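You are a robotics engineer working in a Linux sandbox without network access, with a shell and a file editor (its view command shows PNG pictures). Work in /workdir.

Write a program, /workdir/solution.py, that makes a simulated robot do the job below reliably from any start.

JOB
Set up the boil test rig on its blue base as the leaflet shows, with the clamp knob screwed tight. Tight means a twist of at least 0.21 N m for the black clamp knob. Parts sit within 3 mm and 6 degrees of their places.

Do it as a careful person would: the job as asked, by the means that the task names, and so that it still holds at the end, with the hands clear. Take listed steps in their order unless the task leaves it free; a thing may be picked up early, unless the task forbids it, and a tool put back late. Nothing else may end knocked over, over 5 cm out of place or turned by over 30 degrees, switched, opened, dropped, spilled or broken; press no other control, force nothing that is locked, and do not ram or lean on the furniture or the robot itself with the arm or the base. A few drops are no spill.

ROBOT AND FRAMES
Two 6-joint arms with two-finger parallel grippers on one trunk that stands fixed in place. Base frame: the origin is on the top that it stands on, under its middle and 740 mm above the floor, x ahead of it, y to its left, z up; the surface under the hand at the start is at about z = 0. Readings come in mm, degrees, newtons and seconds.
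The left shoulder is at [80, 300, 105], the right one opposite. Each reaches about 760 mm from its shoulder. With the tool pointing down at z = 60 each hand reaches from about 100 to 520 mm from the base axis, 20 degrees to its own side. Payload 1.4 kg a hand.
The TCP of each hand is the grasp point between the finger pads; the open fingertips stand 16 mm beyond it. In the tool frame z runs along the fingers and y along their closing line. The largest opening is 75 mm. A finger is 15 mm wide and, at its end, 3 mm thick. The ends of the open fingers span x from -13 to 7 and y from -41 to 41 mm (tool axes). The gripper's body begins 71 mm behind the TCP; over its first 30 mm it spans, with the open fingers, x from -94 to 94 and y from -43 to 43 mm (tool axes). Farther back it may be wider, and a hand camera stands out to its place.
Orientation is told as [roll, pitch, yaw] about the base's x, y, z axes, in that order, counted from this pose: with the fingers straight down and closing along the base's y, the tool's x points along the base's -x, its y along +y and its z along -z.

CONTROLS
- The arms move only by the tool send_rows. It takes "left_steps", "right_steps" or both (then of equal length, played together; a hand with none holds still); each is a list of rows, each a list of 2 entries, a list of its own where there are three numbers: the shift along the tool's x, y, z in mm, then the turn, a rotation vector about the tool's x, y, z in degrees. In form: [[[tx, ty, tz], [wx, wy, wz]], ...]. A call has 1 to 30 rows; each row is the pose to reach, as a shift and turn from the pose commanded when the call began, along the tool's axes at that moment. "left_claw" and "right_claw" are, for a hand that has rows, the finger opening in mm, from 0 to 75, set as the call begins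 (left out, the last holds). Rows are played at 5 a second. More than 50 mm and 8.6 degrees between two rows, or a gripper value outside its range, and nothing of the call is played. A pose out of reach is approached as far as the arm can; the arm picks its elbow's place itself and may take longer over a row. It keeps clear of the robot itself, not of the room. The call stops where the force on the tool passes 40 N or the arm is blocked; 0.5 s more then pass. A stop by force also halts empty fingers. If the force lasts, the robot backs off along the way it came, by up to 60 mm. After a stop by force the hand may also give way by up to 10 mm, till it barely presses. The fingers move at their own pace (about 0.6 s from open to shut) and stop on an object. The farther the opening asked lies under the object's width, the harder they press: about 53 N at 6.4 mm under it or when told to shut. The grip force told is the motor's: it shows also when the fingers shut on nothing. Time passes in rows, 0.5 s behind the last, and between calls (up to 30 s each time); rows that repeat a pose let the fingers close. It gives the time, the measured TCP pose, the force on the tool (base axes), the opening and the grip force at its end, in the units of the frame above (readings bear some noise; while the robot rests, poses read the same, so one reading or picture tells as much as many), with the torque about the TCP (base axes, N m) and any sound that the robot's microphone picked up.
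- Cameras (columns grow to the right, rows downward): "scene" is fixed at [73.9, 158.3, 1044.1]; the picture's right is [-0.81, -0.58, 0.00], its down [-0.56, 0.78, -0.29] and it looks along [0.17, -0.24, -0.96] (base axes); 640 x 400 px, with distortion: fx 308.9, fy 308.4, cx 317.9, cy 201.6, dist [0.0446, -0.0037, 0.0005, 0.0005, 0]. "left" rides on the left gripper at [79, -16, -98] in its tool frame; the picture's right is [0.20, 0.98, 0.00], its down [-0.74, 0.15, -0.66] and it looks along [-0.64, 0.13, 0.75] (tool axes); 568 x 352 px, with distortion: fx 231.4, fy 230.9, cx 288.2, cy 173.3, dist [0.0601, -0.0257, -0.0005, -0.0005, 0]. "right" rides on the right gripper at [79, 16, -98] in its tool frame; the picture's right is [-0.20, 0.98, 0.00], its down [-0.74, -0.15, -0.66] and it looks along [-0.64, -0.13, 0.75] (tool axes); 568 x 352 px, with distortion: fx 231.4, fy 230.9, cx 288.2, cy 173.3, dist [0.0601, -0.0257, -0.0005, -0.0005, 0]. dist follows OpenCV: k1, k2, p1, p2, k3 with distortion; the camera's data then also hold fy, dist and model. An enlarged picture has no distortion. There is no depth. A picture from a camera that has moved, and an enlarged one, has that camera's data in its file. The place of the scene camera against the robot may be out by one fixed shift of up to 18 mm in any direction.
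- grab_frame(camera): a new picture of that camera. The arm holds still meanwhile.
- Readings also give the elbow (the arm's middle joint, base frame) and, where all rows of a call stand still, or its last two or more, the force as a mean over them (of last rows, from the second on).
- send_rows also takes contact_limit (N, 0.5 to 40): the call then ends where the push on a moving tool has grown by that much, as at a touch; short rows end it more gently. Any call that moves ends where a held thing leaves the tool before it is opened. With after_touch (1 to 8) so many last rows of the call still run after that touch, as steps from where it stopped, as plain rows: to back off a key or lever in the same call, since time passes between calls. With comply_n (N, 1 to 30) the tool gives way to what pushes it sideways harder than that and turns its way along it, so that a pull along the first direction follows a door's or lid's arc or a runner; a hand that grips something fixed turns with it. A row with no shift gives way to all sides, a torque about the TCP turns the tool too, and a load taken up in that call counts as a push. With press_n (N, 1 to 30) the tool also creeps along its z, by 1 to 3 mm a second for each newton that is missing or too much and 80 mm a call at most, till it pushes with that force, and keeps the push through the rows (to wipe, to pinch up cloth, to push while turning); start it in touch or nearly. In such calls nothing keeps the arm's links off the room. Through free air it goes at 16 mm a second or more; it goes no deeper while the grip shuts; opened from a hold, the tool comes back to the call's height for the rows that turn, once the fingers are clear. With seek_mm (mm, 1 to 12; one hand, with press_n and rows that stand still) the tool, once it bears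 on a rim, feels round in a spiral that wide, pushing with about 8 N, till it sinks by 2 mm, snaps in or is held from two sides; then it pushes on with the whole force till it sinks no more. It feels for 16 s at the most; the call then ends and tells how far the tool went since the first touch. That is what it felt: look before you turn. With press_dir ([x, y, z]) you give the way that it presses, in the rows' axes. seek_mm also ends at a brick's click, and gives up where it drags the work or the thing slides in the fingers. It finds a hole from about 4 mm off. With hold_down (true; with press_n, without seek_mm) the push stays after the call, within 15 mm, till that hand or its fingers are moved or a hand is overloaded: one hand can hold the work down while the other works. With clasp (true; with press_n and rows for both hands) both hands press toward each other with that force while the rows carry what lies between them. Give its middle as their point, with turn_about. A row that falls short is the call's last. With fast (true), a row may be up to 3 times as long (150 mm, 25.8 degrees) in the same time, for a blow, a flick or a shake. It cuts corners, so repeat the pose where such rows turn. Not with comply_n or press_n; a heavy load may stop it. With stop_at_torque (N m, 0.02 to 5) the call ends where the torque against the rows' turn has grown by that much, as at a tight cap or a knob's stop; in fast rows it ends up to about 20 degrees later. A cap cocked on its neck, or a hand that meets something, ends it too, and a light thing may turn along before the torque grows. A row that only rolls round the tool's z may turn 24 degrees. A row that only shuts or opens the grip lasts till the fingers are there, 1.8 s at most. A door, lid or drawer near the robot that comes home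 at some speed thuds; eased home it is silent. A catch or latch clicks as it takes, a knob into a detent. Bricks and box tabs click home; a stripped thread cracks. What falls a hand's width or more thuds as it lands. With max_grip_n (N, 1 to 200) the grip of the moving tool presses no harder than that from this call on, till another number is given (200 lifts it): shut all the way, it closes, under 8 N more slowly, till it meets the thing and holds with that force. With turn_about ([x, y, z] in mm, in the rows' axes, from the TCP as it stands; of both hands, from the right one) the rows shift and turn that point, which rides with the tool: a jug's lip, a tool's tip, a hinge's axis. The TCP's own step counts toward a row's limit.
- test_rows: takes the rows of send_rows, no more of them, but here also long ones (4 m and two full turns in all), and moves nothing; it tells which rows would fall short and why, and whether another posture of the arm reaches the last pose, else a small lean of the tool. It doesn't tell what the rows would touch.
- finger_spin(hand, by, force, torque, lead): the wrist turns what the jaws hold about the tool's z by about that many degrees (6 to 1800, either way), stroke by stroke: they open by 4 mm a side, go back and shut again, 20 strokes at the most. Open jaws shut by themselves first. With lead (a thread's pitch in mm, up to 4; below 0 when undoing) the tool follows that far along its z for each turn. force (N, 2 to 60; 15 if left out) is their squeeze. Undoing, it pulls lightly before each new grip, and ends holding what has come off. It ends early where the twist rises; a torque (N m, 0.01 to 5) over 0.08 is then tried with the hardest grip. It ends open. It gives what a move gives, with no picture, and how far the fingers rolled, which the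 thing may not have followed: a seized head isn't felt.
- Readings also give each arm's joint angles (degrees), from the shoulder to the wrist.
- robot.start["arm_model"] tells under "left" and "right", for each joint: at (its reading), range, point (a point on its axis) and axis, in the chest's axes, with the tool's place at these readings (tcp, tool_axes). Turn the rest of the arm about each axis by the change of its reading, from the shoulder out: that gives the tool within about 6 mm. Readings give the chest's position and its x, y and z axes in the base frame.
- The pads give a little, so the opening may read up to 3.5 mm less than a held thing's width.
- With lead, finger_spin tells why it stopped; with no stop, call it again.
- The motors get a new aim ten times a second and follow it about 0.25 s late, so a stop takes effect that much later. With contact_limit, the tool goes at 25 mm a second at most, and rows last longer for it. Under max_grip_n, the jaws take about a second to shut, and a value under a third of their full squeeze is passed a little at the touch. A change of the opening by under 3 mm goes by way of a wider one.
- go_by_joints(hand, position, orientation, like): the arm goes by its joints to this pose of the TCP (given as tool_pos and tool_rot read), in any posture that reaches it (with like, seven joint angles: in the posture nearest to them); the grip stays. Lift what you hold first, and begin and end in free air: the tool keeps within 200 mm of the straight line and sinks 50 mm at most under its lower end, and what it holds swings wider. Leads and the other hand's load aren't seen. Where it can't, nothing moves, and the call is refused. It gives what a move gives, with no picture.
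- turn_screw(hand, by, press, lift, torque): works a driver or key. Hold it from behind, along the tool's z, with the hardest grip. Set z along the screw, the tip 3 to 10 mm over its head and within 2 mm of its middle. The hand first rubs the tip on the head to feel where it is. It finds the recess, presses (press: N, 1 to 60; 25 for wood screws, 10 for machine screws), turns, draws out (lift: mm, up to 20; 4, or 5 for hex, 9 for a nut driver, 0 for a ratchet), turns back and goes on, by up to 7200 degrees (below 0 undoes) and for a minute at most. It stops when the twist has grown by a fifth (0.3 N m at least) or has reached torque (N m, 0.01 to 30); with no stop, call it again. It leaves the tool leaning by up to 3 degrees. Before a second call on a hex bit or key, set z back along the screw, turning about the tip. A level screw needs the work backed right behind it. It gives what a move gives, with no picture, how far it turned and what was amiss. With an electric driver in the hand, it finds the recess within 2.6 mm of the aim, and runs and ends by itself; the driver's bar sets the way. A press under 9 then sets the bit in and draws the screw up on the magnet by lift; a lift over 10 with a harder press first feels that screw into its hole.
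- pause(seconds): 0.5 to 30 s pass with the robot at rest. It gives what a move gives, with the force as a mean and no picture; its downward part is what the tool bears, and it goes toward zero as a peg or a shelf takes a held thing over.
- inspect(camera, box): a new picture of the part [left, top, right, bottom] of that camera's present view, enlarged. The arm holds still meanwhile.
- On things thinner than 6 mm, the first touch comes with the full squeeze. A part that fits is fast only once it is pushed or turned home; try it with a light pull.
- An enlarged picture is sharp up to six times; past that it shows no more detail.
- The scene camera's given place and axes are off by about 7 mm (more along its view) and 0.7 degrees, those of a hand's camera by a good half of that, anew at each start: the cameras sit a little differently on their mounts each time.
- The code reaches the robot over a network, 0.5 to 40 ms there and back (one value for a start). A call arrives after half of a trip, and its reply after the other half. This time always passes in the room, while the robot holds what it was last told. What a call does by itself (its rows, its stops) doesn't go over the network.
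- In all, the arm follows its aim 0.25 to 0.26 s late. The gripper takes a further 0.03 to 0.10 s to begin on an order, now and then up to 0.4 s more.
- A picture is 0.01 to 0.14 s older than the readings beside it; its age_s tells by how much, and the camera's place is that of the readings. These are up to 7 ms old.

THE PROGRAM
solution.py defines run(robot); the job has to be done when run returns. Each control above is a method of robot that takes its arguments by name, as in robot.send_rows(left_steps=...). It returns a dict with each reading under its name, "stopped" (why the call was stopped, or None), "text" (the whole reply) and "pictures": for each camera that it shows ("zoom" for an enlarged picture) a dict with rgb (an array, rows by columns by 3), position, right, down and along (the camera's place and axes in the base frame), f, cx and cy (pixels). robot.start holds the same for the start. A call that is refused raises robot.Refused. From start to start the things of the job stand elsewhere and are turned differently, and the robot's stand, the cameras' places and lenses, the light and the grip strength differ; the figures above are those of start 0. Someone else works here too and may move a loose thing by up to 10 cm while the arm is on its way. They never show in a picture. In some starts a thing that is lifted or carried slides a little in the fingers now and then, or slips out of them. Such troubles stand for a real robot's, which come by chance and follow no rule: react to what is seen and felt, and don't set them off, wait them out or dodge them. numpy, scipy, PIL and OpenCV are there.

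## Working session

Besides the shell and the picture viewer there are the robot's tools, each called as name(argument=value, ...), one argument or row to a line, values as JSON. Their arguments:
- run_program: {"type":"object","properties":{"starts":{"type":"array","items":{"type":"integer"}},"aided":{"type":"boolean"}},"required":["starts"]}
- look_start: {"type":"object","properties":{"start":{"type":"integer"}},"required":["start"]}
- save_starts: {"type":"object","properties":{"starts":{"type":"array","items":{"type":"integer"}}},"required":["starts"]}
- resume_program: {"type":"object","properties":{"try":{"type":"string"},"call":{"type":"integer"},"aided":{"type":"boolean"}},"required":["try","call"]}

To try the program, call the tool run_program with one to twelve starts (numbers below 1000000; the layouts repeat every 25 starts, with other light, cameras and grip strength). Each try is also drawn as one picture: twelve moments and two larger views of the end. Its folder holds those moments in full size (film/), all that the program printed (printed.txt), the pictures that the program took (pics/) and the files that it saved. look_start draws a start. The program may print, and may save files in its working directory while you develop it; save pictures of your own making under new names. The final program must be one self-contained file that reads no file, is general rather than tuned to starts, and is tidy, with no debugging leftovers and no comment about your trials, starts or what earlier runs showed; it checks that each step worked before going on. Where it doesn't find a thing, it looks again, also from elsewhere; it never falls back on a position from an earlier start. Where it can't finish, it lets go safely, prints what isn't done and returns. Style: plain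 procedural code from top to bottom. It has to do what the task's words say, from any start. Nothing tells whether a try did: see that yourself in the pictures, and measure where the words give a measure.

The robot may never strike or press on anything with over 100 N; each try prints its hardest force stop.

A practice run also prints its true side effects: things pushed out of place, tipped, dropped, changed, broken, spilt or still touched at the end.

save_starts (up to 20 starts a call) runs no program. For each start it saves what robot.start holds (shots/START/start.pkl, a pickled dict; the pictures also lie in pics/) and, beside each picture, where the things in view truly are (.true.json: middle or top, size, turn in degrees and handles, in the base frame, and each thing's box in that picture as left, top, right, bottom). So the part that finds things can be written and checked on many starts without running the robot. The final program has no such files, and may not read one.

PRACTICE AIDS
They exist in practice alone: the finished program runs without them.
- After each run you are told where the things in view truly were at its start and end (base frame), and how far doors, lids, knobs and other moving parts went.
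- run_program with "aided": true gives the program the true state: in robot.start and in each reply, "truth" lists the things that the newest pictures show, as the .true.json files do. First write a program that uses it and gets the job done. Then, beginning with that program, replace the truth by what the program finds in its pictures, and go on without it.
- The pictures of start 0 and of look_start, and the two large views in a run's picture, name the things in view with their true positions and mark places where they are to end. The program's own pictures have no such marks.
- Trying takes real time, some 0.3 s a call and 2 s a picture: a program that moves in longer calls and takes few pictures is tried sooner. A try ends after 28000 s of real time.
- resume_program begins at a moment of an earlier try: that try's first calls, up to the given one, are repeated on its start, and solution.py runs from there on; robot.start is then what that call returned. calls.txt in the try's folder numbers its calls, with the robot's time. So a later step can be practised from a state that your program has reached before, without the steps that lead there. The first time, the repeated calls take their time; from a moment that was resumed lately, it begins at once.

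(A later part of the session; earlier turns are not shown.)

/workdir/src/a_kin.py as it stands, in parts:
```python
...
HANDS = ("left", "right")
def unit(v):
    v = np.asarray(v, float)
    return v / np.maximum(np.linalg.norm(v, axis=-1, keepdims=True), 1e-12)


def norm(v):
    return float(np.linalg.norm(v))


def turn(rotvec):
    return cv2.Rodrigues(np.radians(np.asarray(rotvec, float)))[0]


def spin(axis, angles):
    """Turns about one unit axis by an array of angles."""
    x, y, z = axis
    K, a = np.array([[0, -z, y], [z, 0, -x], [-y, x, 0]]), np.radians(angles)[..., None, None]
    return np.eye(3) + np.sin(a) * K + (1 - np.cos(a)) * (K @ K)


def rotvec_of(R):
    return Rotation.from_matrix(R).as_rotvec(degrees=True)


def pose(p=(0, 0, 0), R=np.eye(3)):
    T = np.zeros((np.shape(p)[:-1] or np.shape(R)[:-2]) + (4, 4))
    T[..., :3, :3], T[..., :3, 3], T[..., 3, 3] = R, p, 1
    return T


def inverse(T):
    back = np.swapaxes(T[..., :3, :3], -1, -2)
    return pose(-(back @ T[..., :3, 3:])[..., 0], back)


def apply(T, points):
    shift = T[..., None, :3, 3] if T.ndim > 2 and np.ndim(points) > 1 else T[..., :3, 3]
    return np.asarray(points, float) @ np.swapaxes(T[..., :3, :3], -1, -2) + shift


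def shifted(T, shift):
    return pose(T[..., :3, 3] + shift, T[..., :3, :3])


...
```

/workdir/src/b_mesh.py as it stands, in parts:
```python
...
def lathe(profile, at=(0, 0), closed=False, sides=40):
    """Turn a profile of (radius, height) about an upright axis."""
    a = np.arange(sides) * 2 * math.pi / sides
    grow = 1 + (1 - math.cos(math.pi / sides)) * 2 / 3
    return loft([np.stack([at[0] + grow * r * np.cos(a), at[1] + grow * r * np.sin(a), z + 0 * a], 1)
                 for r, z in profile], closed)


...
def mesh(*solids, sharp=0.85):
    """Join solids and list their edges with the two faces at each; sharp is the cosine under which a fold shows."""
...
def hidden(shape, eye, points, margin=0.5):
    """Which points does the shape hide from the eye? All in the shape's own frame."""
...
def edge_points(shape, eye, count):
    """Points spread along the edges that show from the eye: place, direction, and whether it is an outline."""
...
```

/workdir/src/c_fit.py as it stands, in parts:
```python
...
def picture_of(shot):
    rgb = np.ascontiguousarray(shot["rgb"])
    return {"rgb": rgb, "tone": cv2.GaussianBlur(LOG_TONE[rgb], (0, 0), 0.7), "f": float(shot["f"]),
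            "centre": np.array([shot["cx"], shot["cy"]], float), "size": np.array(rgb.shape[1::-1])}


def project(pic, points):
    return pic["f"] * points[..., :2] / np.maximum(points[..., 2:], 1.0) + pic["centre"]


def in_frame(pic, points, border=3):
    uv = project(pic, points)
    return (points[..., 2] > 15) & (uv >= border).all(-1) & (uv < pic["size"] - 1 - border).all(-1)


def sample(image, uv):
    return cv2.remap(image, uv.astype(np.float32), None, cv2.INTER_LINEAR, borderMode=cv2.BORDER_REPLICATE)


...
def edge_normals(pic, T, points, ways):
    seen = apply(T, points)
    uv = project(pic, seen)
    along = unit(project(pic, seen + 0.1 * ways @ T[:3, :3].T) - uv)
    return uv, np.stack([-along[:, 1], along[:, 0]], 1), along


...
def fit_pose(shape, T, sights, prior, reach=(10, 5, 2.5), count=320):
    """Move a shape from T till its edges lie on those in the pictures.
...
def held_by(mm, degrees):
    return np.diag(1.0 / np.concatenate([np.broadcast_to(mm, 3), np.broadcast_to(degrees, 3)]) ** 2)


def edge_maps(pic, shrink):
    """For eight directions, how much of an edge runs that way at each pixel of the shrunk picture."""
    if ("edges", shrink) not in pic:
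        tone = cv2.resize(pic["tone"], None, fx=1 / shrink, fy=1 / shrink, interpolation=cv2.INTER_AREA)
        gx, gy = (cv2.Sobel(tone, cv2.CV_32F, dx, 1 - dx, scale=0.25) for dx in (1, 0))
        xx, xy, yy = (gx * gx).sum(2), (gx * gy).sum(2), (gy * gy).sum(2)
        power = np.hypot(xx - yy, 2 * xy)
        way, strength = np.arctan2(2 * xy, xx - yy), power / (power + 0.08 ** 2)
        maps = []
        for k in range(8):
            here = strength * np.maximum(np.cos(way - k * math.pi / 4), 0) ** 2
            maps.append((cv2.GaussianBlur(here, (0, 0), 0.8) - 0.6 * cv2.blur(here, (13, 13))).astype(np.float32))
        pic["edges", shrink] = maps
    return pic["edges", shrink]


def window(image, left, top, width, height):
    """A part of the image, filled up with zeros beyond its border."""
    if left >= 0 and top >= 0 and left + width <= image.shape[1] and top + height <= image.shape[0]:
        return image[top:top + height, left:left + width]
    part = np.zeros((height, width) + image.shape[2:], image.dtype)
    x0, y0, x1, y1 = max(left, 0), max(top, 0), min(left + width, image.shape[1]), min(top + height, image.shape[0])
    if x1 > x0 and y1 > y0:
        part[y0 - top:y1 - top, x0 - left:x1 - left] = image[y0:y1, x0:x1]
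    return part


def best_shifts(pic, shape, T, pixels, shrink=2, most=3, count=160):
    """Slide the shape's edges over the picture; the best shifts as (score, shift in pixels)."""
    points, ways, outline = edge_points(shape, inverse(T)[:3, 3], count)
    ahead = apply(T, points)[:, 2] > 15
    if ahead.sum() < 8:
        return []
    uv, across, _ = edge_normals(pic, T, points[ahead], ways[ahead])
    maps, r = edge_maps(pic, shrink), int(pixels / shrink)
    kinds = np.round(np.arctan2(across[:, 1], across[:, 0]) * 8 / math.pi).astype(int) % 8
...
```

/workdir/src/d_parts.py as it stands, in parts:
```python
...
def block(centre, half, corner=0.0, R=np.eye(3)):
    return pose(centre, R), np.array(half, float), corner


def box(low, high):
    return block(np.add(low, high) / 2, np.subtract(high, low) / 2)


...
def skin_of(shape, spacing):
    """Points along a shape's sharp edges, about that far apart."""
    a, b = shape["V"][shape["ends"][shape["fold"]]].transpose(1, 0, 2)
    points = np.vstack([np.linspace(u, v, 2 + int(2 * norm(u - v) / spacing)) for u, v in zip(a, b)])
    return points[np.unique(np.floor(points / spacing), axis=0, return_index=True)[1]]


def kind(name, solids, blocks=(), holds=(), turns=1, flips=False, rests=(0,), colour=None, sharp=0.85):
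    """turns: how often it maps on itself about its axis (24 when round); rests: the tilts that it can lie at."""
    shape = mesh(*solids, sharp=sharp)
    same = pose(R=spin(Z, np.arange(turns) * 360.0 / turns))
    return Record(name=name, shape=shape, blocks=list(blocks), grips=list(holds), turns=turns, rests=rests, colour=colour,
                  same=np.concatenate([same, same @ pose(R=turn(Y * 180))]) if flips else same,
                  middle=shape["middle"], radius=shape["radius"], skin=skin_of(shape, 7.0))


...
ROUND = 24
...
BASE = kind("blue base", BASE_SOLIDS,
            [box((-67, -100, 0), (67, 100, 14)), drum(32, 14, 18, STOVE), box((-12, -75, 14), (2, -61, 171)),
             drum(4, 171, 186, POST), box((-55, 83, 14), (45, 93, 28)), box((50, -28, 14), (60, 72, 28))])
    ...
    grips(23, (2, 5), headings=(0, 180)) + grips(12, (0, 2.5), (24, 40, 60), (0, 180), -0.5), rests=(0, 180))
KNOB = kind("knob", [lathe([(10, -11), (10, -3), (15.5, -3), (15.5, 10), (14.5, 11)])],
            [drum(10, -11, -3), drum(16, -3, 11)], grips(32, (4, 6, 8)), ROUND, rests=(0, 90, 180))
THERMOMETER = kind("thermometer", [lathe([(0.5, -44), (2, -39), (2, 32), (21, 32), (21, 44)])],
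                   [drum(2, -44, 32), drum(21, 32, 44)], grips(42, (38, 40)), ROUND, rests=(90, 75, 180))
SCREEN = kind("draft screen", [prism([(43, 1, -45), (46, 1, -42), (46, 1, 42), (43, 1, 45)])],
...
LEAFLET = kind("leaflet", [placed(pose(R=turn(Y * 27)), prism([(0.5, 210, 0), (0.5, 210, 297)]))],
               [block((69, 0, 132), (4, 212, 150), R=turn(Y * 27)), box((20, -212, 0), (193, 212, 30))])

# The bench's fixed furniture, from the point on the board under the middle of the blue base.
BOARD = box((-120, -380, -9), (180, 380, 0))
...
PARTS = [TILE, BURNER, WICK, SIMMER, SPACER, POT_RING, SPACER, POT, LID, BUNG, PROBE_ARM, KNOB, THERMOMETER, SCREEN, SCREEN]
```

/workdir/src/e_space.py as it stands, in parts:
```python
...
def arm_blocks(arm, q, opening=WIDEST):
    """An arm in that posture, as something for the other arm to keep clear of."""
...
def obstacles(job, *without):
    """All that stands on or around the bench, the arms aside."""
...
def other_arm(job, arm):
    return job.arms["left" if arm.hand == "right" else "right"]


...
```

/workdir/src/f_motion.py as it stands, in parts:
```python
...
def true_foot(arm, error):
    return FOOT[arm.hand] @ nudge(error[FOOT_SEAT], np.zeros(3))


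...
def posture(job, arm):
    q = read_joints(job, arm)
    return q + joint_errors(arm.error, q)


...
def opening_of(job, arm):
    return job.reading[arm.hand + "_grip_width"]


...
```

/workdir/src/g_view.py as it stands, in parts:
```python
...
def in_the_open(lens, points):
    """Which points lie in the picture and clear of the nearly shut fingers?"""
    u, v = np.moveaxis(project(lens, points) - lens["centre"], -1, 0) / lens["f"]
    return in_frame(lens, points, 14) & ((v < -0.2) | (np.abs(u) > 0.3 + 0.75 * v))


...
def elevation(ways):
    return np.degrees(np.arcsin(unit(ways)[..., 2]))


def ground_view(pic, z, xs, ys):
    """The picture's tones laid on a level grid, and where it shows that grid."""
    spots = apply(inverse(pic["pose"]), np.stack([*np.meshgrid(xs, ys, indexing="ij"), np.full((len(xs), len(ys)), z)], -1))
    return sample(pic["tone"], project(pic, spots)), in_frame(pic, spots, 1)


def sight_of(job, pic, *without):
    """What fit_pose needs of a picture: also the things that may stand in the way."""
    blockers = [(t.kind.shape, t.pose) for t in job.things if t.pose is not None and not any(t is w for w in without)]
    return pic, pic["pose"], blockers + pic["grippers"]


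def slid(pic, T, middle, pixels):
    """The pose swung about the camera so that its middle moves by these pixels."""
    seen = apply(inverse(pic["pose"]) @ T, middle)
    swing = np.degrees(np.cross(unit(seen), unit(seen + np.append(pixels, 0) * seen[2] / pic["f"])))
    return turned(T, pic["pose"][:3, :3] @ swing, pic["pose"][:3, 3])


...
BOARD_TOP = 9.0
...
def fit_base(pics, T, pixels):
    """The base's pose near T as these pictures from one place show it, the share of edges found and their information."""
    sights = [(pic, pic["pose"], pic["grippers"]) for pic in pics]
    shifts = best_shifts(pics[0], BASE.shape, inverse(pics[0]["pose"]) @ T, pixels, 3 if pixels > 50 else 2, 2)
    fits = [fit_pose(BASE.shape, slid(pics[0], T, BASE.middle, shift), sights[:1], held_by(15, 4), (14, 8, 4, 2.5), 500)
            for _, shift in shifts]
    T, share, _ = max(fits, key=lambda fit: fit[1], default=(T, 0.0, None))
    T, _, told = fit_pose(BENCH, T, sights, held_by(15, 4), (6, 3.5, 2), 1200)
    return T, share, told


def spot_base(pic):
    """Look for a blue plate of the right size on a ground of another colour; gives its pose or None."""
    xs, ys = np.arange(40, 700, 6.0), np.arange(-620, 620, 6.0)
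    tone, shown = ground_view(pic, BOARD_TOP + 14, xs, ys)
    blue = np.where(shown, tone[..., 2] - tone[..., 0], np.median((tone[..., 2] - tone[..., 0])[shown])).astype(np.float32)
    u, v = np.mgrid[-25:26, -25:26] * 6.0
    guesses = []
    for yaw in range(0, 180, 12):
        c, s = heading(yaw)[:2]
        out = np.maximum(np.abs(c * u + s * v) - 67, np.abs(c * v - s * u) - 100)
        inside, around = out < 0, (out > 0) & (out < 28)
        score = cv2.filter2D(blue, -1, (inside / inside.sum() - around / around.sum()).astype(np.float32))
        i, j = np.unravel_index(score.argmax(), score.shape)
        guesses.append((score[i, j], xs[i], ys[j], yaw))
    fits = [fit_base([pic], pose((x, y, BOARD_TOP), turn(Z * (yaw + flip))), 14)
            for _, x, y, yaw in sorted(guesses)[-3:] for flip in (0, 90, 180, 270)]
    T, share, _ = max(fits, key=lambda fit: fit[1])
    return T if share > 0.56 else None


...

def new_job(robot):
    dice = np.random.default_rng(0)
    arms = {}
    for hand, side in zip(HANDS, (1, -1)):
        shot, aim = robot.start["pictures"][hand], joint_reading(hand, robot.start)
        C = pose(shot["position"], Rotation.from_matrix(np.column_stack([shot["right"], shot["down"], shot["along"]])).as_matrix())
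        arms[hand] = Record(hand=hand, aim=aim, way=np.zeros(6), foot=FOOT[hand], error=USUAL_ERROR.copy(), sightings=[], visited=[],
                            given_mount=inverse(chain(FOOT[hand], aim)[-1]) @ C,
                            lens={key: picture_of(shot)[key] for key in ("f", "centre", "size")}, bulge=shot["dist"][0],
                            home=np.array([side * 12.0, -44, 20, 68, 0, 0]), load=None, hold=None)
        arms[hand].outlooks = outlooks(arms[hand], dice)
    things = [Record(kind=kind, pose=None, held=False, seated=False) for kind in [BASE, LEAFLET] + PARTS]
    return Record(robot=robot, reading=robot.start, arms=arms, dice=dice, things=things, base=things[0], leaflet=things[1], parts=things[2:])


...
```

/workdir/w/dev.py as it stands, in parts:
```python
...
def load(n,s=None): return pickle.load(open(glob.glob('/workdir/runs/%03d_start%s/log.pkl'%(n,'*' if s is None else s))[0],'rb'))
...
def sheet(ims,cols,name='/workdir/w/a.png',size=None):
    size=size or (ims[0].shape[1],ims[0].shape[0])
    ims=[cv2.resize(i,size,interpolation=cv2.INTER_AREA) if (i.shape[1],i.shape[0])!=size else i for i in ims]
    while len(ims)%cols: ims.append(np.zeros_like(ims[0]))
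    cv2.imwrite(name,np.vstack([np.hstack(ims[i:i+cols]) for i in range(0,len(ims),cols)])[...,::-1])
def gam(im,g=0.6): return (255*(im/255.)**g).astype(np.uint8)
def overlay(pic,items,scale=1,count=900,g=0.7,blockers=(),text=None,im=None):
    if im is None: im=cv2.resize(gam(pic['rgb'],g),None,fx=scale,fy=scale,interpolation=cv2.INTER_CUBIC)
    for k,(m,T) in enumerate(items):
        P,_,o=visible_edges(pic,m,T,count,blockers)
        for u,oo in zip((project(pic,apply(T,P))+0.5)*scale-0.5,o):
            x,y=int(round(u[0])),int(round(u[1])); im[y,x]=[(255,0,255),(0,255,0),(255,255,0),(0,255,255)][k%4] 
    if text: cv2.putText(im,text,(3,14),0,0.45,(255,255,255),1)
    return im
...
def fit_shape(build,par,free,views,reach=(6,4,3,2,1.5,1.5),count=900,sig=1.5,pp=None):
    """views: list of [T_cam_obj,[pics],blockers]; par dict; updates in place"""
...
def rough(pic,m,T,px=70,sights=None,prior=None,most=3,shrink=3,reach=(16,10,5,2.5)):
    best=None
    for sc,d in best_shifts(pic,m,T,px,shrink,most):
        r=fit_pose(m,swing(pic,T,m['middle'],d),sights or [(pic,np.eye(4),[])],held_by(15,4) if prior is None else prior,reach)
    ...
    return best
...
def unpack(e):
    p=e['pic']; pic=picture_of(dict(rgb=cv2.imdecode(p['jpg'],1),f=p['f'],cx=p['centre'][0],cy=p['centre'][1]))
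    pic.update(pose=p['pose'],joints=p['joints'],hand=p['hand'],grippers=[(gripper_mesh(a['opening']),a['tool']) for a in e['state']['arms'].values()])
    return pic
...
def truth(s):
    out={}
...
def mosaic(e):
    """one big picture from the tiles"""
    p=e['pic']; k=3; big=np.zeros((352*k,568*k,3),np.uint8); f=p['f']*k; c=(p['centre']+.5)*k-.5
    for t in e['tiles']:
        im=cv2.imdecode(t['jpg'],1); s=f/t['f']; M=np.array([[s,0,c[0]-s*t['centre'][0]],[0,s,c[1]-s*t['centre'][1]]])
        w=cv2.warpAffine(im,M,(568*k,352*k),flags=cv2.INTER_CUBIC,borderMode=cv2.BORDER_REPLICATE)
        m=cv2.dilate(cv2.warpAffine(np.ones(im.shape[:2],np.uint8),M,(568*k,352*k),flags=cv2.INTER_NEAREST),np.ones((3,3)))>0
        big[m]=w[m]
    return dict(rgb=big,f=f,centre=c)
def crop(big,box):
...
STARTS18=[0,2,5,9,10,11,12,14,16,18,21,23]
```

View /workdir/w/a.png

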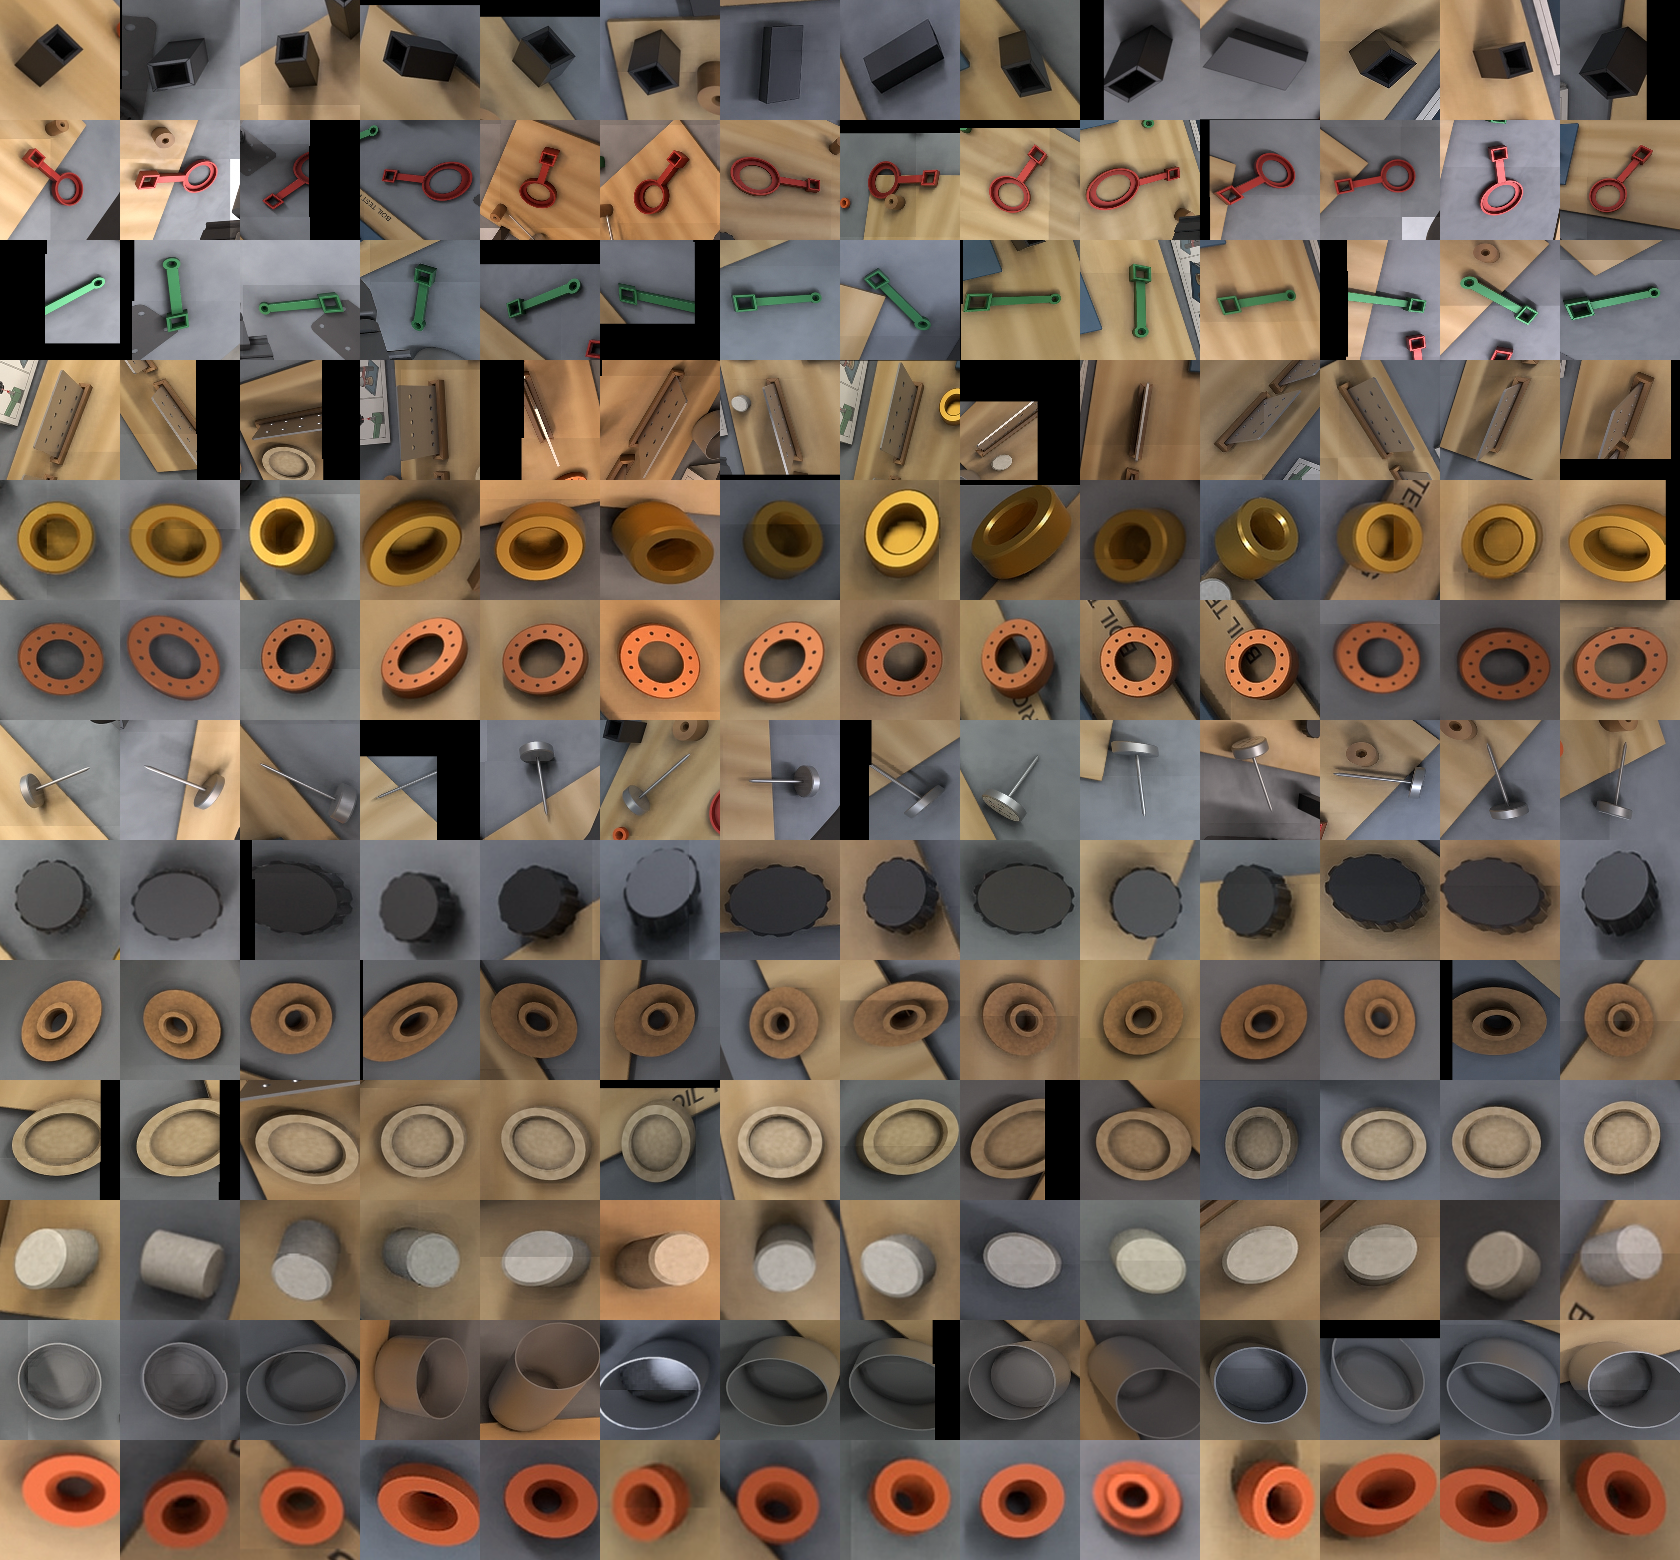

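```bash
cd /workdir/w && python - <<'E'
s=open('dev.py').read()
s=s.replace("""        big[m]=w[m]
""","""        ref=cv2.resize(cv2.imdecode(p['jpg'],1),(568*k,352*k)); g=ref[m].mean(0)/w[m].mean(0)
        big[m]=np.clip(w[m]*g,0,255)
""")
open('dev.py','w').write(s)
E
cat > v4.py <<'E'
exec(open('dev.py').read())
ims=[]
for s,kind_,n in ((9,'knob',6),(2,'knob',2),(21,'knob',2),(14,'knob',2),(16,'bung',3),(12,'thermometer',3)):
    L=load(18,s); t=[t for t in truth(s) if t['kind']==kind_][0]; print(t); c_=0
    for e in [e for e in L if e.get('by')=='scan']:
        pic=unpack(e); c=apply(inverse(pic['pose']),t['centre'])
        if in_the_open(pic,c) and norm(c)<560 and c_<n:
            c_+=1; big=mosaic(e); u=project(big,c); r=max(t['size'])*.85*big['f']/c[2]
            M=np.array([[120/r,0,120-120/r*u[0]],[0,120/r,120-120/r*u[1]]])
            ims.append(gam(cv2.warpAffine(big['rgb'],M,(240,240),flags=cv2.INTER_CUBIC),.6))
sheet(ims,6)
E
python v4.py
```

```text
{'name': 'black clamp knob', 'centre': array([165.,  55.,  15.]), 'size': [32.0, 32.0, 22.0], 'yaw': 94.0, 'tilt': 90, 'foot_top_z': [-7.0, 38.0], 'box': [283, 259, 298, 277], 'kind': 'knob'}
{'name': 'black clamp knob', 'centre': array([ 216., -361.,   11.]), 'size': [32.0, 32.0, 22.0], 'yaw': 31.0, 'tilt': 0, 'foot_top_z': [0.0, 22.0], 'box': [432, 334, 451, 354], 'kind': 'knob'}
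{'name': 'black clamp knob', 'centre': array([ 441., -279.,   20.]), 'size': [32.0, 32.0, 22.0], 'yaw': 19.0, 'tilt': 0, 'foot_top_z': [9.0, 31.0], 'box': [389, 143, 402, 156], 'kind': 'knob'}
{'name': 'black clamp knob', 'centre': array([ 357., -487.,   20.]), 'size': [32.0, 32.0, 22.0], 'yaw': -71.0, 'tilt': 0, 'foot_top_z': [9.0, 31.0], 'box': [332, 110, 345, 123], 'kind': 'knob'}
{'name': 'orange probe bung', 'centre': array([ 277., -532.,    9.]), 'size': [22.0, 22.0, 17.0], 'yaw': -143.0, 'tilt': 180, 'foot_top_z': [0.0, 17.0], 'box': [476, 281, 486, 291], 'kind': 'bung'}
{'name': 'dial thermometer', 'centre': array([ 140., -429.,   12.]), 'size': [42.0, 42.0, 88.0], 'yaw': 126.0, 'tilt': 76, 'foot_top_z': [-23.0, 47.0], 'box': [320, 304, 343, 341], 'kind': 'thermometer'}
```

View /workdir/w/a.png

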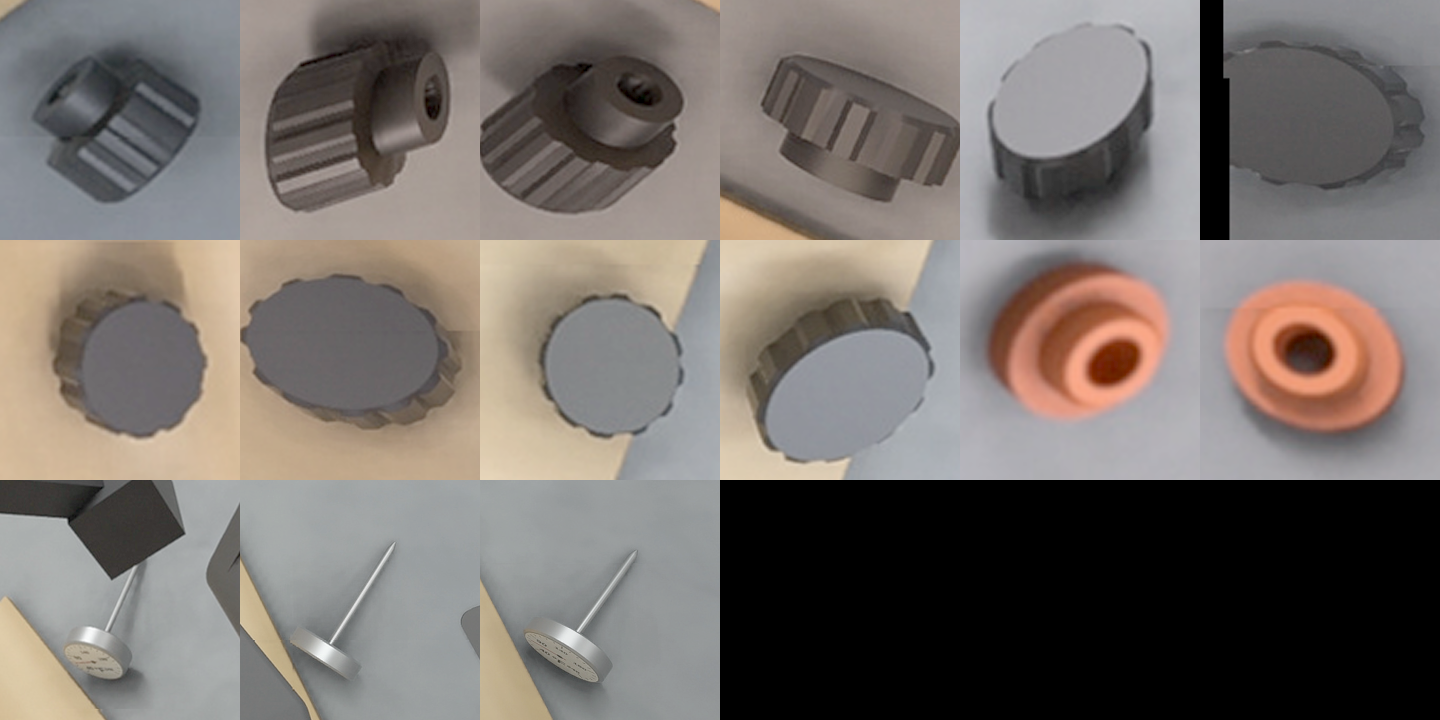

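```bash
cd /workdir/w && cat > v5.py <<'E'
exec(open('dev.py').read())
build=lambda p: mesh(lathe([(p['rh'],0),(p['rh'],-11),(p['rb'],-11),(p['rb'],p['zb']),(p['r'],p['zb']),(p['r'],p['zt']),(p['rt'],11)]))
par=dict(rh=4,rb=9,zb=-3,r=15.5,zt=10,rt=14.3)
views=[]
for s in (9,2,21,14,0,5,10,11,18,23):
    L=load(18,s); t=[t for t in truth(s) if t['kind']=='knob'][0]
    for e in [e for e in L if e.get('by')=='scan']:
        pic=unpack(e); c=apply(inverse(pic['pose']),t['centre'])
        if in_the_open(pic,c) and norm(c)<(520 if s==9 else 400):
            big=mosaic(e); z=picture_of(dict(rgb=big['rgb'],f=big['f'],cx=big['centre'][0],cy=big['centre'][1]))
            Rs=[turn(Z*y)@turn(Y*90) for y in range(0,360,15)] if s==9 else [np.eye(3)]
            best=max((rough(z,build(par),inverse(pic['pose'])@pose(t['centre'],R),12,prior=held_by(2,3),most=1,shrink=1,reach=(4,2.5)) for R in Rs),key=lambda r:r[1])
            W=pic['pose']@best[0]; print(s,round(best[1],2),W[:3,3]-t['centre'],W[:3,2])
            if best[1]>.55: views.append([best[0],[z]])
fit_shape(build,par,list(par),views,reach=(4,3,2,1.5,1.5),pp=held_by(1.5,1))
ims=[]
for T,(z,) in views[:12]:
    u=project(z,T[:3,3]).astype(int); im=overlay(z,[(build(par),T)],1,150,.6); ims.append(cv2.resize(window(im,u[0]-50,u[1]-50,100,100),(250,250),interpolation=cv2.INTER_NEAREST))
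sheet(ims,6)
E
python v5.py
```

```text
9 0.76 [1.61 1.82 0.86] [-1.   -0.08  0.01]
9 0.75 [-0.8   0.03  0.77] [-1.   -0.06 -0.03]
9 0.67 [0.97 2.26 2.03] [-1.   -0.05 -0.01]
2 0.58 [ 0.74 -1.39  0.7 ] [0.01 0.   1.  ]
14 0.79 [-0.29 -1.92  1.38] [0.01 0.04 1.  ]
14 0.74 [0.85 1.05 0.38] [0.   0.01 1.  ]
11 0.66 [-0.38  0.56  3.24] [-0.02 -0.01  1.  ]
11 0.77 [-0.64  1.2   0.52] [-0.06 -0.03  1.  ]
rh=5.19(0.13) rb=9.71(0.05) zb=-2.79(0.06) r=15.77(0.04) zt=5.95(0.48) rt=14.90(0.03)
```

View /workdir/w/a.png

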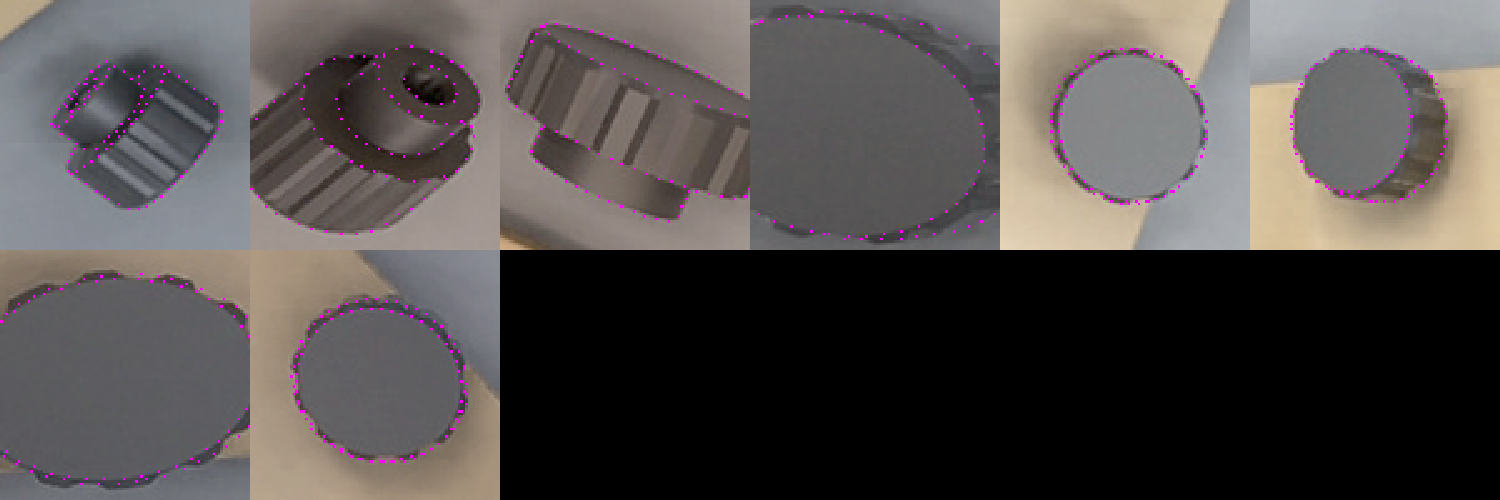

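```bash
cd /workdir && python - <<'E'
import re
s=open('src/d_parts.py').read()
s=s.replace('lathe([(10, -11), (10, -3), (15.5, -3), (15.5, 10), (14.5, 11)])','lathe([(4.3, 0), (4.3, -11), (9.6, -11), (9.6, -3), (15.7, -3), (15.7, 10), (14.9, 11)])')
s=s.replace('''def kind(name, solids, blocks=(), holds=(), turns=1, flips=False, rests=(0,), colour=None, sharp=0.85):
    """turns: how often it maps on itself about its axis (24 when round); rests: the tilts that it can lie at."""
    shape = mesh(*solids, sharp=sharp)
    same = pose(R=spin(Z, np.arange(turns) * 360.0 / turns))
    return Record(name=name, shape=shape, blocks=list(blocks), grips=list(holds), turns=turns, rests=rests, colour=colour,
                  same=np.concatenate([same, same @ pose(R=turn(Y * 180))]) if flips else same,
                  middle=shape["middle"], radius=shape["radius"], skin=skin_of(shape, 7.0))
''','''def kind(name, solids, blocks=(), holds=(), turns=1, flips=False, rests=(0,), colour=None):
    """turns: how often it maps on itself about its axis (24 when round); rests: the tilts that it can lie at."""
    shape = mesh(*solids)
    same = pose(R=spin(Z, np.arange(turns) * 360.0 / turns))
    periods = [360 / (1 + flips) if rest % 180 else 1 if turns == ROUND else 360 / turns for rest in rests]
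    lies = [spin(Z, np.arange(0, period, 7.5)) @ turn(X * rest) for rest, period in zip(rests, periods)]
    return Record(name=name, shape=shape, blocks=list(blocks), grips=list(holds), turns=turns, lies=np.vstack(lies), colour=colour,
                  same=np.concatenate([same, same @ pose(R=turn(Y * 180))]) if flips else same,
                  middle=shape["middle"], radius=shape["radius"], skin=skin_of(shape, 7.0), outlines={})
''')
s=s.replace("rests=(90, 75, 180)","rests=(90, 76, 180)")
s=s.replace('''# The bench's fixed furniture''','''LEAFLET_ROOM = block((260, 0, 132), (8, 600, 150), R=turn(Y * 27))

# The bench's fixed furniture''')
open('src/d_parts.py','w').write(s)
s=open('src/c_fit.py').read()
i=s.index('def edge_maps')
s=s[:i]+'''def edge_maps(pic, shrink):
    """For eight directions, how much of an edge runs that way at each pixel of the shrunk picture."""
    tone = cv2.resize(pic["tone"], None, fx=1 / shrink, fy=1 / shrink, interpolation=cv2.INTER_AREA)
    gx, gy = (cv2.Sobel(tone, cv2.CV_32F, dx, 1 - dx, scale=0.25) for dx in (1, 0))
    xx, xy, yy = (gx * gx).sum(2), (gx * gy).sum(2), (gy * gy).sum(2)
    power = np.hypot(xx - yy, 2 * xy)
    way, strength = np.arctan2(2 * xy, xx - yy), power / (power + 0.08 ** 2)
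    maps = [strength * np.maximum(np.cos(way - k * math.pi / 4), 0) ** 2 for k in range(8)]
    return np.array([cv2.GaussianBlur(here, (0, 0), 0.8) - 0.6 * cv2.blur(here, (13, 13)) for here in maps], np.float32)


def outline_of(kind, eye):
    """The kind's edge points as seen from about that direction."""
    cell = tuple(np.round(5 * unit(eye - kind.middle)))
    if cell not in kind.outlines:
        kind.outlines[cell] = edge_points(kind.shape, kind.middle + 350 * unit(cell), 130)
    return kind.outlines[cell]


def best_shifts(pic, kind, poses, pixels, shrink):
    """Slide the edges over the picture for each pose in the camera's frame; its best score and shift in pixels."""
    r = int(pixels / shrink)
    maps = np.pad(edge_maps(pic, shrink), [(0, 0)] + [(2 * r + 1, 2 * r + 1)] * 2)
    windows = np.lib.stride_tricks.sliding_window_view(maps, (2 * r + 1, 2 * r + 1), (1, 2))
    found = []
    for T in poses:
        points, ways, outline = outline_of(kind, -T[:3, 3] @ T[:3, :3])
        uv, across, _ = edge_normals(pic, T, points, ways)
        x, y = np.clip(np.round((uv + 0.5) / shrink + r + 0.5), 0, np.array(windows.shape[2:0:-1]) - 1).astype(int).T
        directions = np.round(np.arctan2(across[:, 1], across[:, 0]) * 8 / math.pi).astype(int) % 8
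        worth = np.where(outline, 1.0, 0.6).astype(np.float32)
        score = np.einsum("n,nyx->xy", worth / worth.sum(), windows[directions, y, x])
        found.append((score.max(), shrink * (np.array(np.unravel_index(score.argmax(), score.shape), float) - r)))
    return found
'''
open('src/c_fit.py','w').write(s)
E
cat > src/h_survey.py <<'E'


# ---------------------------------------------------------------- finding the loose parts

PLATE = box((-67, -100, 0), (67, 100, 14))
GROUND_TONES = np.array([[0.0, 0.0, 0.0], [0.45, 0.25, -0.12], [-0.35, -0.15, -0.05]])


def beyond(job, points, flat):
    """How far the points lie outside a block of the bench, along its x and y."""
    return np.abs(apply(inverse(job.base.pose @ flat[0]), points)[..., :2]) - flat[1][:2]


def ground_height(job, points):
    return sum(2 * flat[1][2] * np.clip(-0.3 - beyond(job, points, flat).max(-1) / 3, 0, 1) for flat in (BOARD, PLATE))


def settled(job, kind, T, eye):
    """The poses moved along the line of sight till the part touches what is under it."""
    for _ in range(2):
        skin, way = apply(T, kind.skin), eye - apply(T, kind.middle)
        T = shifted(T, way / way[..., 2:] * (ground_height(job, skin) - skin[..., 2]).max(-1, keepdims=True))
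    return T


def leanings(job, spot, radius):
    """The turns by which a part at this spot may lean off the board's edge."""
    out, turns = beyond(job, spot, BOARD), [np.eye(3)]
    for k in np.flatnonzero((np.abs(out) < radius) & (out.max() < radius)):
        outward = job.base.pose[:3, k] * np.sign(apply(inverse(job.base.pose @ BOARD[0]), spot)[k])
        turns += [turn(np.cross(Z, outward) * angle) for angle in (8, 16, 25)]
    return np.array(turns)


def colour_of(job, pic, kind, T):
    """The part's tones against those of the ground around it."""
    eye, middle = pic["pose"][:3, 3], apply(T, kind.middle)
    steps = np.linspace(-1, 1, 30) * (kind.radius + 12)
    rays = middle - eye + np.stack(np.meshgrid(steps, steps), -1).reshape(-1, 2) @ pic["pose"][:3, :2].T
    seen = rays @ pic["pose"][:3, :3]
    rays, tones = rays[in_frame(pic, seen)], sample(pic["tone"], project(pic, seen)[None])[0][in_frame(pic, seen)]
    on = hidden(kind.shape, apply(inverse(T), eye), apply(inverse(T), eye + 2 * rays))
    ground = np.round(ground_height(job, eye - rays * (eye[2] - 5) / rays[:, 2:]) / 11).astype(int)
    return np.median(tones[on], 0), [np.median(tones[~on & (ground == k)], 0) if (~on & (ground == k)).sum() > 30 else None for k in range(3)], np.median((tones - GROUND_TONES[ground])[~on], 0)


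def fit_lying(job, kind, T, sights, pixels):
    """Fit a part that lies on the bench; gives its pose and the share of its edges found."""
    eye = sights[0][1][:3, 3]
    for reach in ((pixels, pixels / 2), (pixels / 3, 2.0)):
        T = settled(job, kind, T, eye)
        tilt = 8 if len(leanings(job, apply(T, kind.middle), kind.radius)) > 1 else 2
        back = np.kron(np.eye(2), T[:3, :3])
        T, share, _ = fit_pose(kind.shape, T, sights, back.T @ held_by((6, 6, 1.5), (tilt, tilt, 8)) @ back, reach, 260)
    return T, share


def guesses_at(job, pic, kind, seed):
    """The poses near the seed at which the kind's edges match best, as (score, pose)."""
    eye, span = pic["pose"][:3, 3], kind.radius + 8
    turns = (leanings(job, seed, 1.6 * kind.radius)[:, None] @ kind.lies).reshape(-1, 3, 3)
    poses = settled(job, kind, pose(seed - turns @ kind.middle, turns), eye)
    top = from_above(pic, seed, 2.3 * span, max(kind.radius / 50, 0.5))
    found = best_shifts(top, kind, inverse(top["pose"]) @ poses, span / top["scale"], 2)
    best = sorted(range(len(found)), key=lambda k: -found[k][0])[:4]
    return [(found[k][0], shifted(poses[k], top["pose"][:3, :2] @ found[k][1] * (eye - apply(poses[k], kind.middle))[2] / top["f"])) for k in best]


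def blocked(eye, points, blocks):
    """Which lines of sight from the eye to the points pass through a block?"""
    hit = np.zeros(len(points), bool)
    rays = (points - eye).astype(np.float32)
    for P, half, _ in blocks:
        start, ways = apply(inverse(P), eye)[:, None], (P[:3, :3].T.astype(np.float32) @ rays.T) + 1e-6
        near, far = ((side * half[:, None] - start).astype(np.float32) / ways for side in (-1, 1))
        hit |= np.minimum(near, far).max(0).clip(0) < np.maximum(near, far).min(0).clip(None, 1)
    return hit


def on_show(job, pic, points, *without):
    """Which points does the picture show, with nothing known in the way?"""
    eye, arm, other = pic["pose"][:3, 3], pic["arm"], other_arm(job, pic["arm"])
    seen = in_frame(pic, apply(inverse(pic["pose"]), points))
    shape, tool = pic["grippers"][HANDS.index(arm.hand)]
    seen[seen] = ~hidden(shape, apply(inverse(tool), eye), apply(inverse(tool), points[seen]))
    blocks = obstacles(job, *without) + arm_blocks(other, posture(job, other), opening_of(job, other)) + arm_blocks(arm, posture(job, arm))[4:]
    seen[seen] = ~blocked(eye, points[seen], blocks)
    return seen


def on_bench(job, points):
    x, y, _ = np.moveaxis(points - job.base.pose[1, 3] * Y, -1, 0)
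    return (x > -30) & (x < job.base.pose[0, 3] + 385) & (y > -560) & (y < 590)


def seeds_in(job, pic):
    """Places on the bench where sharp edges run several ways and nothing known accounts for them, strongest first."""
    eye = pic["pose"][:3, 3]
    top = from_above(pic, np.append(eye[:2], 14), min(1.3 * eye[2], 480), 1.5)
    spots = top["spots"][::3, ::3]
    shown = on_bench(job, spots) & (elevation(eye - spots) > 36)
    shown[shown] = on_show(job, pic, (eye + (spots[shown] - eye) * (eye[2] - 3) / (eye[2] - 14)))
    shown = cv2.resize(cv2.erode(shown.astype(np.uint8), np.ones((3, 3))), top["tone"].shape[1::-1], interpolation=cv2.INTER_NEAREST)
    sharp = top["tone"] - cv2.GaussianBlur(top["tone"], (0, 0), 2.0)
    gx, gy = (cv2.Sobel(sharp, cv2.CV_32F, dx, 1 - dx, scale=0.25) for dx in (1, 0))
    xx, xy, yy = (gx * gx).sum(2), (gx * gy).sum(2), (gy * gy).sum(2)
    weight = shown / (xx + yy + 0.07 ** 2)
    xx, xy, yy = (cv2.GaussianBlur(part * weight, (0, 0), 8) for part in (xx, xy, yy))
    both_ways = (xx + yy - np.hypot(xx - yy, 2 * xy)) / 2
    peaks = (both_ways == cv2.dilate(both_ways, np.ones((21, 21)))) & (both_ways > SEED_LEAST)
    return top["spots"][peaks][np.argsort(-both_ways[peaks])], np.sort(both_ways[peaks])[::-1], both_ways, shown, top


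SEED_LEAST = 0.02
E
python - <<'E'
s=open('/workdir/src/g_view.py').read()
i=s.index('def ground_view'); j=s.index('def sight_of')
s=s[:i]+'''def from_above(pic, middle, half, scale):
    """The level square around middle as the camera would see it looking straight down, at scale mm a pixel."""
    eye, steps = pic["pose"][:3, 3], np.arange(-int(half / scale), int(half / scale) + 1) * scale
    spots = middle + np.stack(np.meshgrid(steps, -steps, [0]), -1)[:, :, 0]
    seen = apply(inverse(pic["pose"]), spots)
    return {"tone": sample(pic["tone"], project(pic, seen)), "shown": in_frame(pic, seen, 1), "spots": spots, "scale": scale,
            "pose": pose(eye, np.diag([1.0, -1, -1])), "f": (eye - middle)[2] / scale, "centre": (eye - spots[0, 0])[:2] * [1, -1] / scale}


'''+s[j:]
s=s.replace('''    shifts = best_shifts(pics[0], BASE.shape, inverse(pics[0]["pose"]) @ T, pixels, 3 if pixels > 50 else 2, 2)
    fits = [fit_pose(BASE.shape, slid(pics[0], T, BASE.middle, shift), sights[:1], held_by(15, 4), (14, 8, 4, 2.5), 500)
            for _, shift in shifts]
    T, share, _ = max(fits, key=lambda fit: fit[1], default=(T, 0.0, None))
''','''    shifts = [best_shifts(pics[0], BASE, [inverse(pics[0]["pose"]) @ T], pixels, shrink)[0][1] for shrink in (2, 4)]
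    fits = [fit_pose(BASE.shape, slid(pics[0], T, BASE.middle, shift), sights[:1], held_by(15, 4), (14, 8, 4, 2.5), 500) for shift in shifts]
    T, share, _ = max(fits, key=lambda fit: fit[1])
''')
s=s.replace('''    xs, ys = np.arange(40, 700, 6.0), np.arange(-620, 620, 6.0)
    tone, shown = ground_view(pic, BOARD_TOP + 14, xs, ys)
    blue = np.where(shown, tone[..., 2] - tone[..., 0], np.median((tone[..., 2] - tone[..., 0])[shown])).astype(np.float32)
    u, v = np.mgrid[-25:26, -25:26] * 6.0
''','''    top = from_above(pic, np.array([370, 0, BOARD_TOP + 14]), 620, 6.0)
    blue, shown = top["tone"][..., 2] - top["tone"][..., 0], top["shown"] & (np.abs(top["spots"][..., 0] - 370) < 330)
    blue[~shown] = np.median(blue[shown])
    u, v = np.meshgrid(np.arange(-150, 151, 6), np.arange(150, -151, -6))
''')
s=s.replace('''        i, j = np.unravel_index(score.argmax(), score.shape)
        guesses.append((score[i, j], xs[i], ys[j], yaw))
''','''        guesses.append((score.max(), *top["spots"].reshape(-1, 3)[score.argmax(), :2], yaw))
''')
s=s.replace('''def new_job(robot):''','''def find_leaflet(job, pics):
    """Try the sheet's outline all along the back of the board."""
    sights, level = [sight_of(job, pic) for pic in pics], held_by((15, 15, 1), (0.3, 0.3, 2))
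    starts = [job.base.pose @ pose((200, y, -BOARD_TOP)) for y in range(-300, 301, 30)]
    T, share, _ = max((fit_pose(LEAFLET.shape, T, sights, level, (16, 8, 3), 120) for T in starts), key=lambda fit: fit[1])
    return T, share


def new_job(robot):''')
open('/workdir/src/g_view.py','w').write(s)
E
cd w && cat >> dev.py <<'E'
def job_at(s,e,known=True):
    """a job in the state of log entry e"""
    st=pickle.load(open(f'/workdir/shots/{s%25}/start.pkl','rb')); job=Record(reading=e['reading'],arms={},dice=np.random.default_rng(0))
    for h,a in e['state']['arms'].items():
        arm=Record(hand=h,error=a['error'],given_mount=a['given_mount'],load=None,hold=None); arm.foot=true_foot(arm,arm.error); job.arms[h]=arm
    K={k.name:k for k in [BASE,LEAFLET]+PARTS}
    job.things=[Record(kind=K[n],pose=T,held=hd,seated=sd) for n,T,hd,sd in e['state']['things'] if T is not None]
    job.base,job.leaflet=job.things[:2]
    return job
E
cat > v6.py <<'E'
exec(open('dev.py').read())
out={}
for s in STARTS18:
    L=load(18,s); S=[e for e in L if e.get('by')=='scan']; job=job_at(s,S[0]); job.things=job.things[:1]
    C=[e for e in L if e.get('by')=='calibrate'][1::2]; pics=[unpack(e) for e in C[2:7]+C[9:]]
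    t=time.time(); T,sh=find_leaflet(job,pics); out[s]=T
    print(s,len(pics),(inverse(job.base.pose)@T)[:3,3],rotvec_of(T[:3,:3]),round(sh,2),round(time.time()-t,1))
    if s==9: sheet([overlay(p,[(LEAFLET.shape,inverse(p['pose'])@T)]) for p in pics[:9]],3)
pickle.dump(out,open('leaf.pkl','wb'))
E
python v6.py
```

```text
0 10 [201.48 -19.44  -8.96] [-0.12  0.16  1.63] 0.6 0.6
2 10 [ 205.8  -115.79   -6.95] [-0.07  0.44 -0.86] 0.68 0.6
5 10 [207.88  -3.62  -8.75] [-0.1   0.29  0.37] 0.72 0.6
9 10 [206.28 -12.5   -8.05] [-0.08  0.2   1.67] 0.69 0.7
10 10 [196.3   -0.13  -7.84] [-0.06  0.31 -0.41] 0.68 0.7
11 10 [198.37   0.87  -8.66] [-0.34  0.35 -1.19] 0.69 0.7
12 10 [202.69   6.24  -8.17] [-0.27  0.21  0.08] 0.62 0.7
14 10 [205.34  -6.51  -9.52] [ 0.11  0.12 -1.35] 0.61 0.6
16 10 [200.32   0.76  -7.21] [0.21 0.08 0.23] 0.54 0.6
18 10 [209.44  -2.41  -8.61] [-0.11  0.37  0.37] 0.68 0.6
21 10 [201.96  -1.32  -8.13] [0.06 0.39 1.87] 0.64 0.7
23 10 [210.09 -19.85  -6.66] [-0.37  0.23  0.95] 0.72 0.6
```

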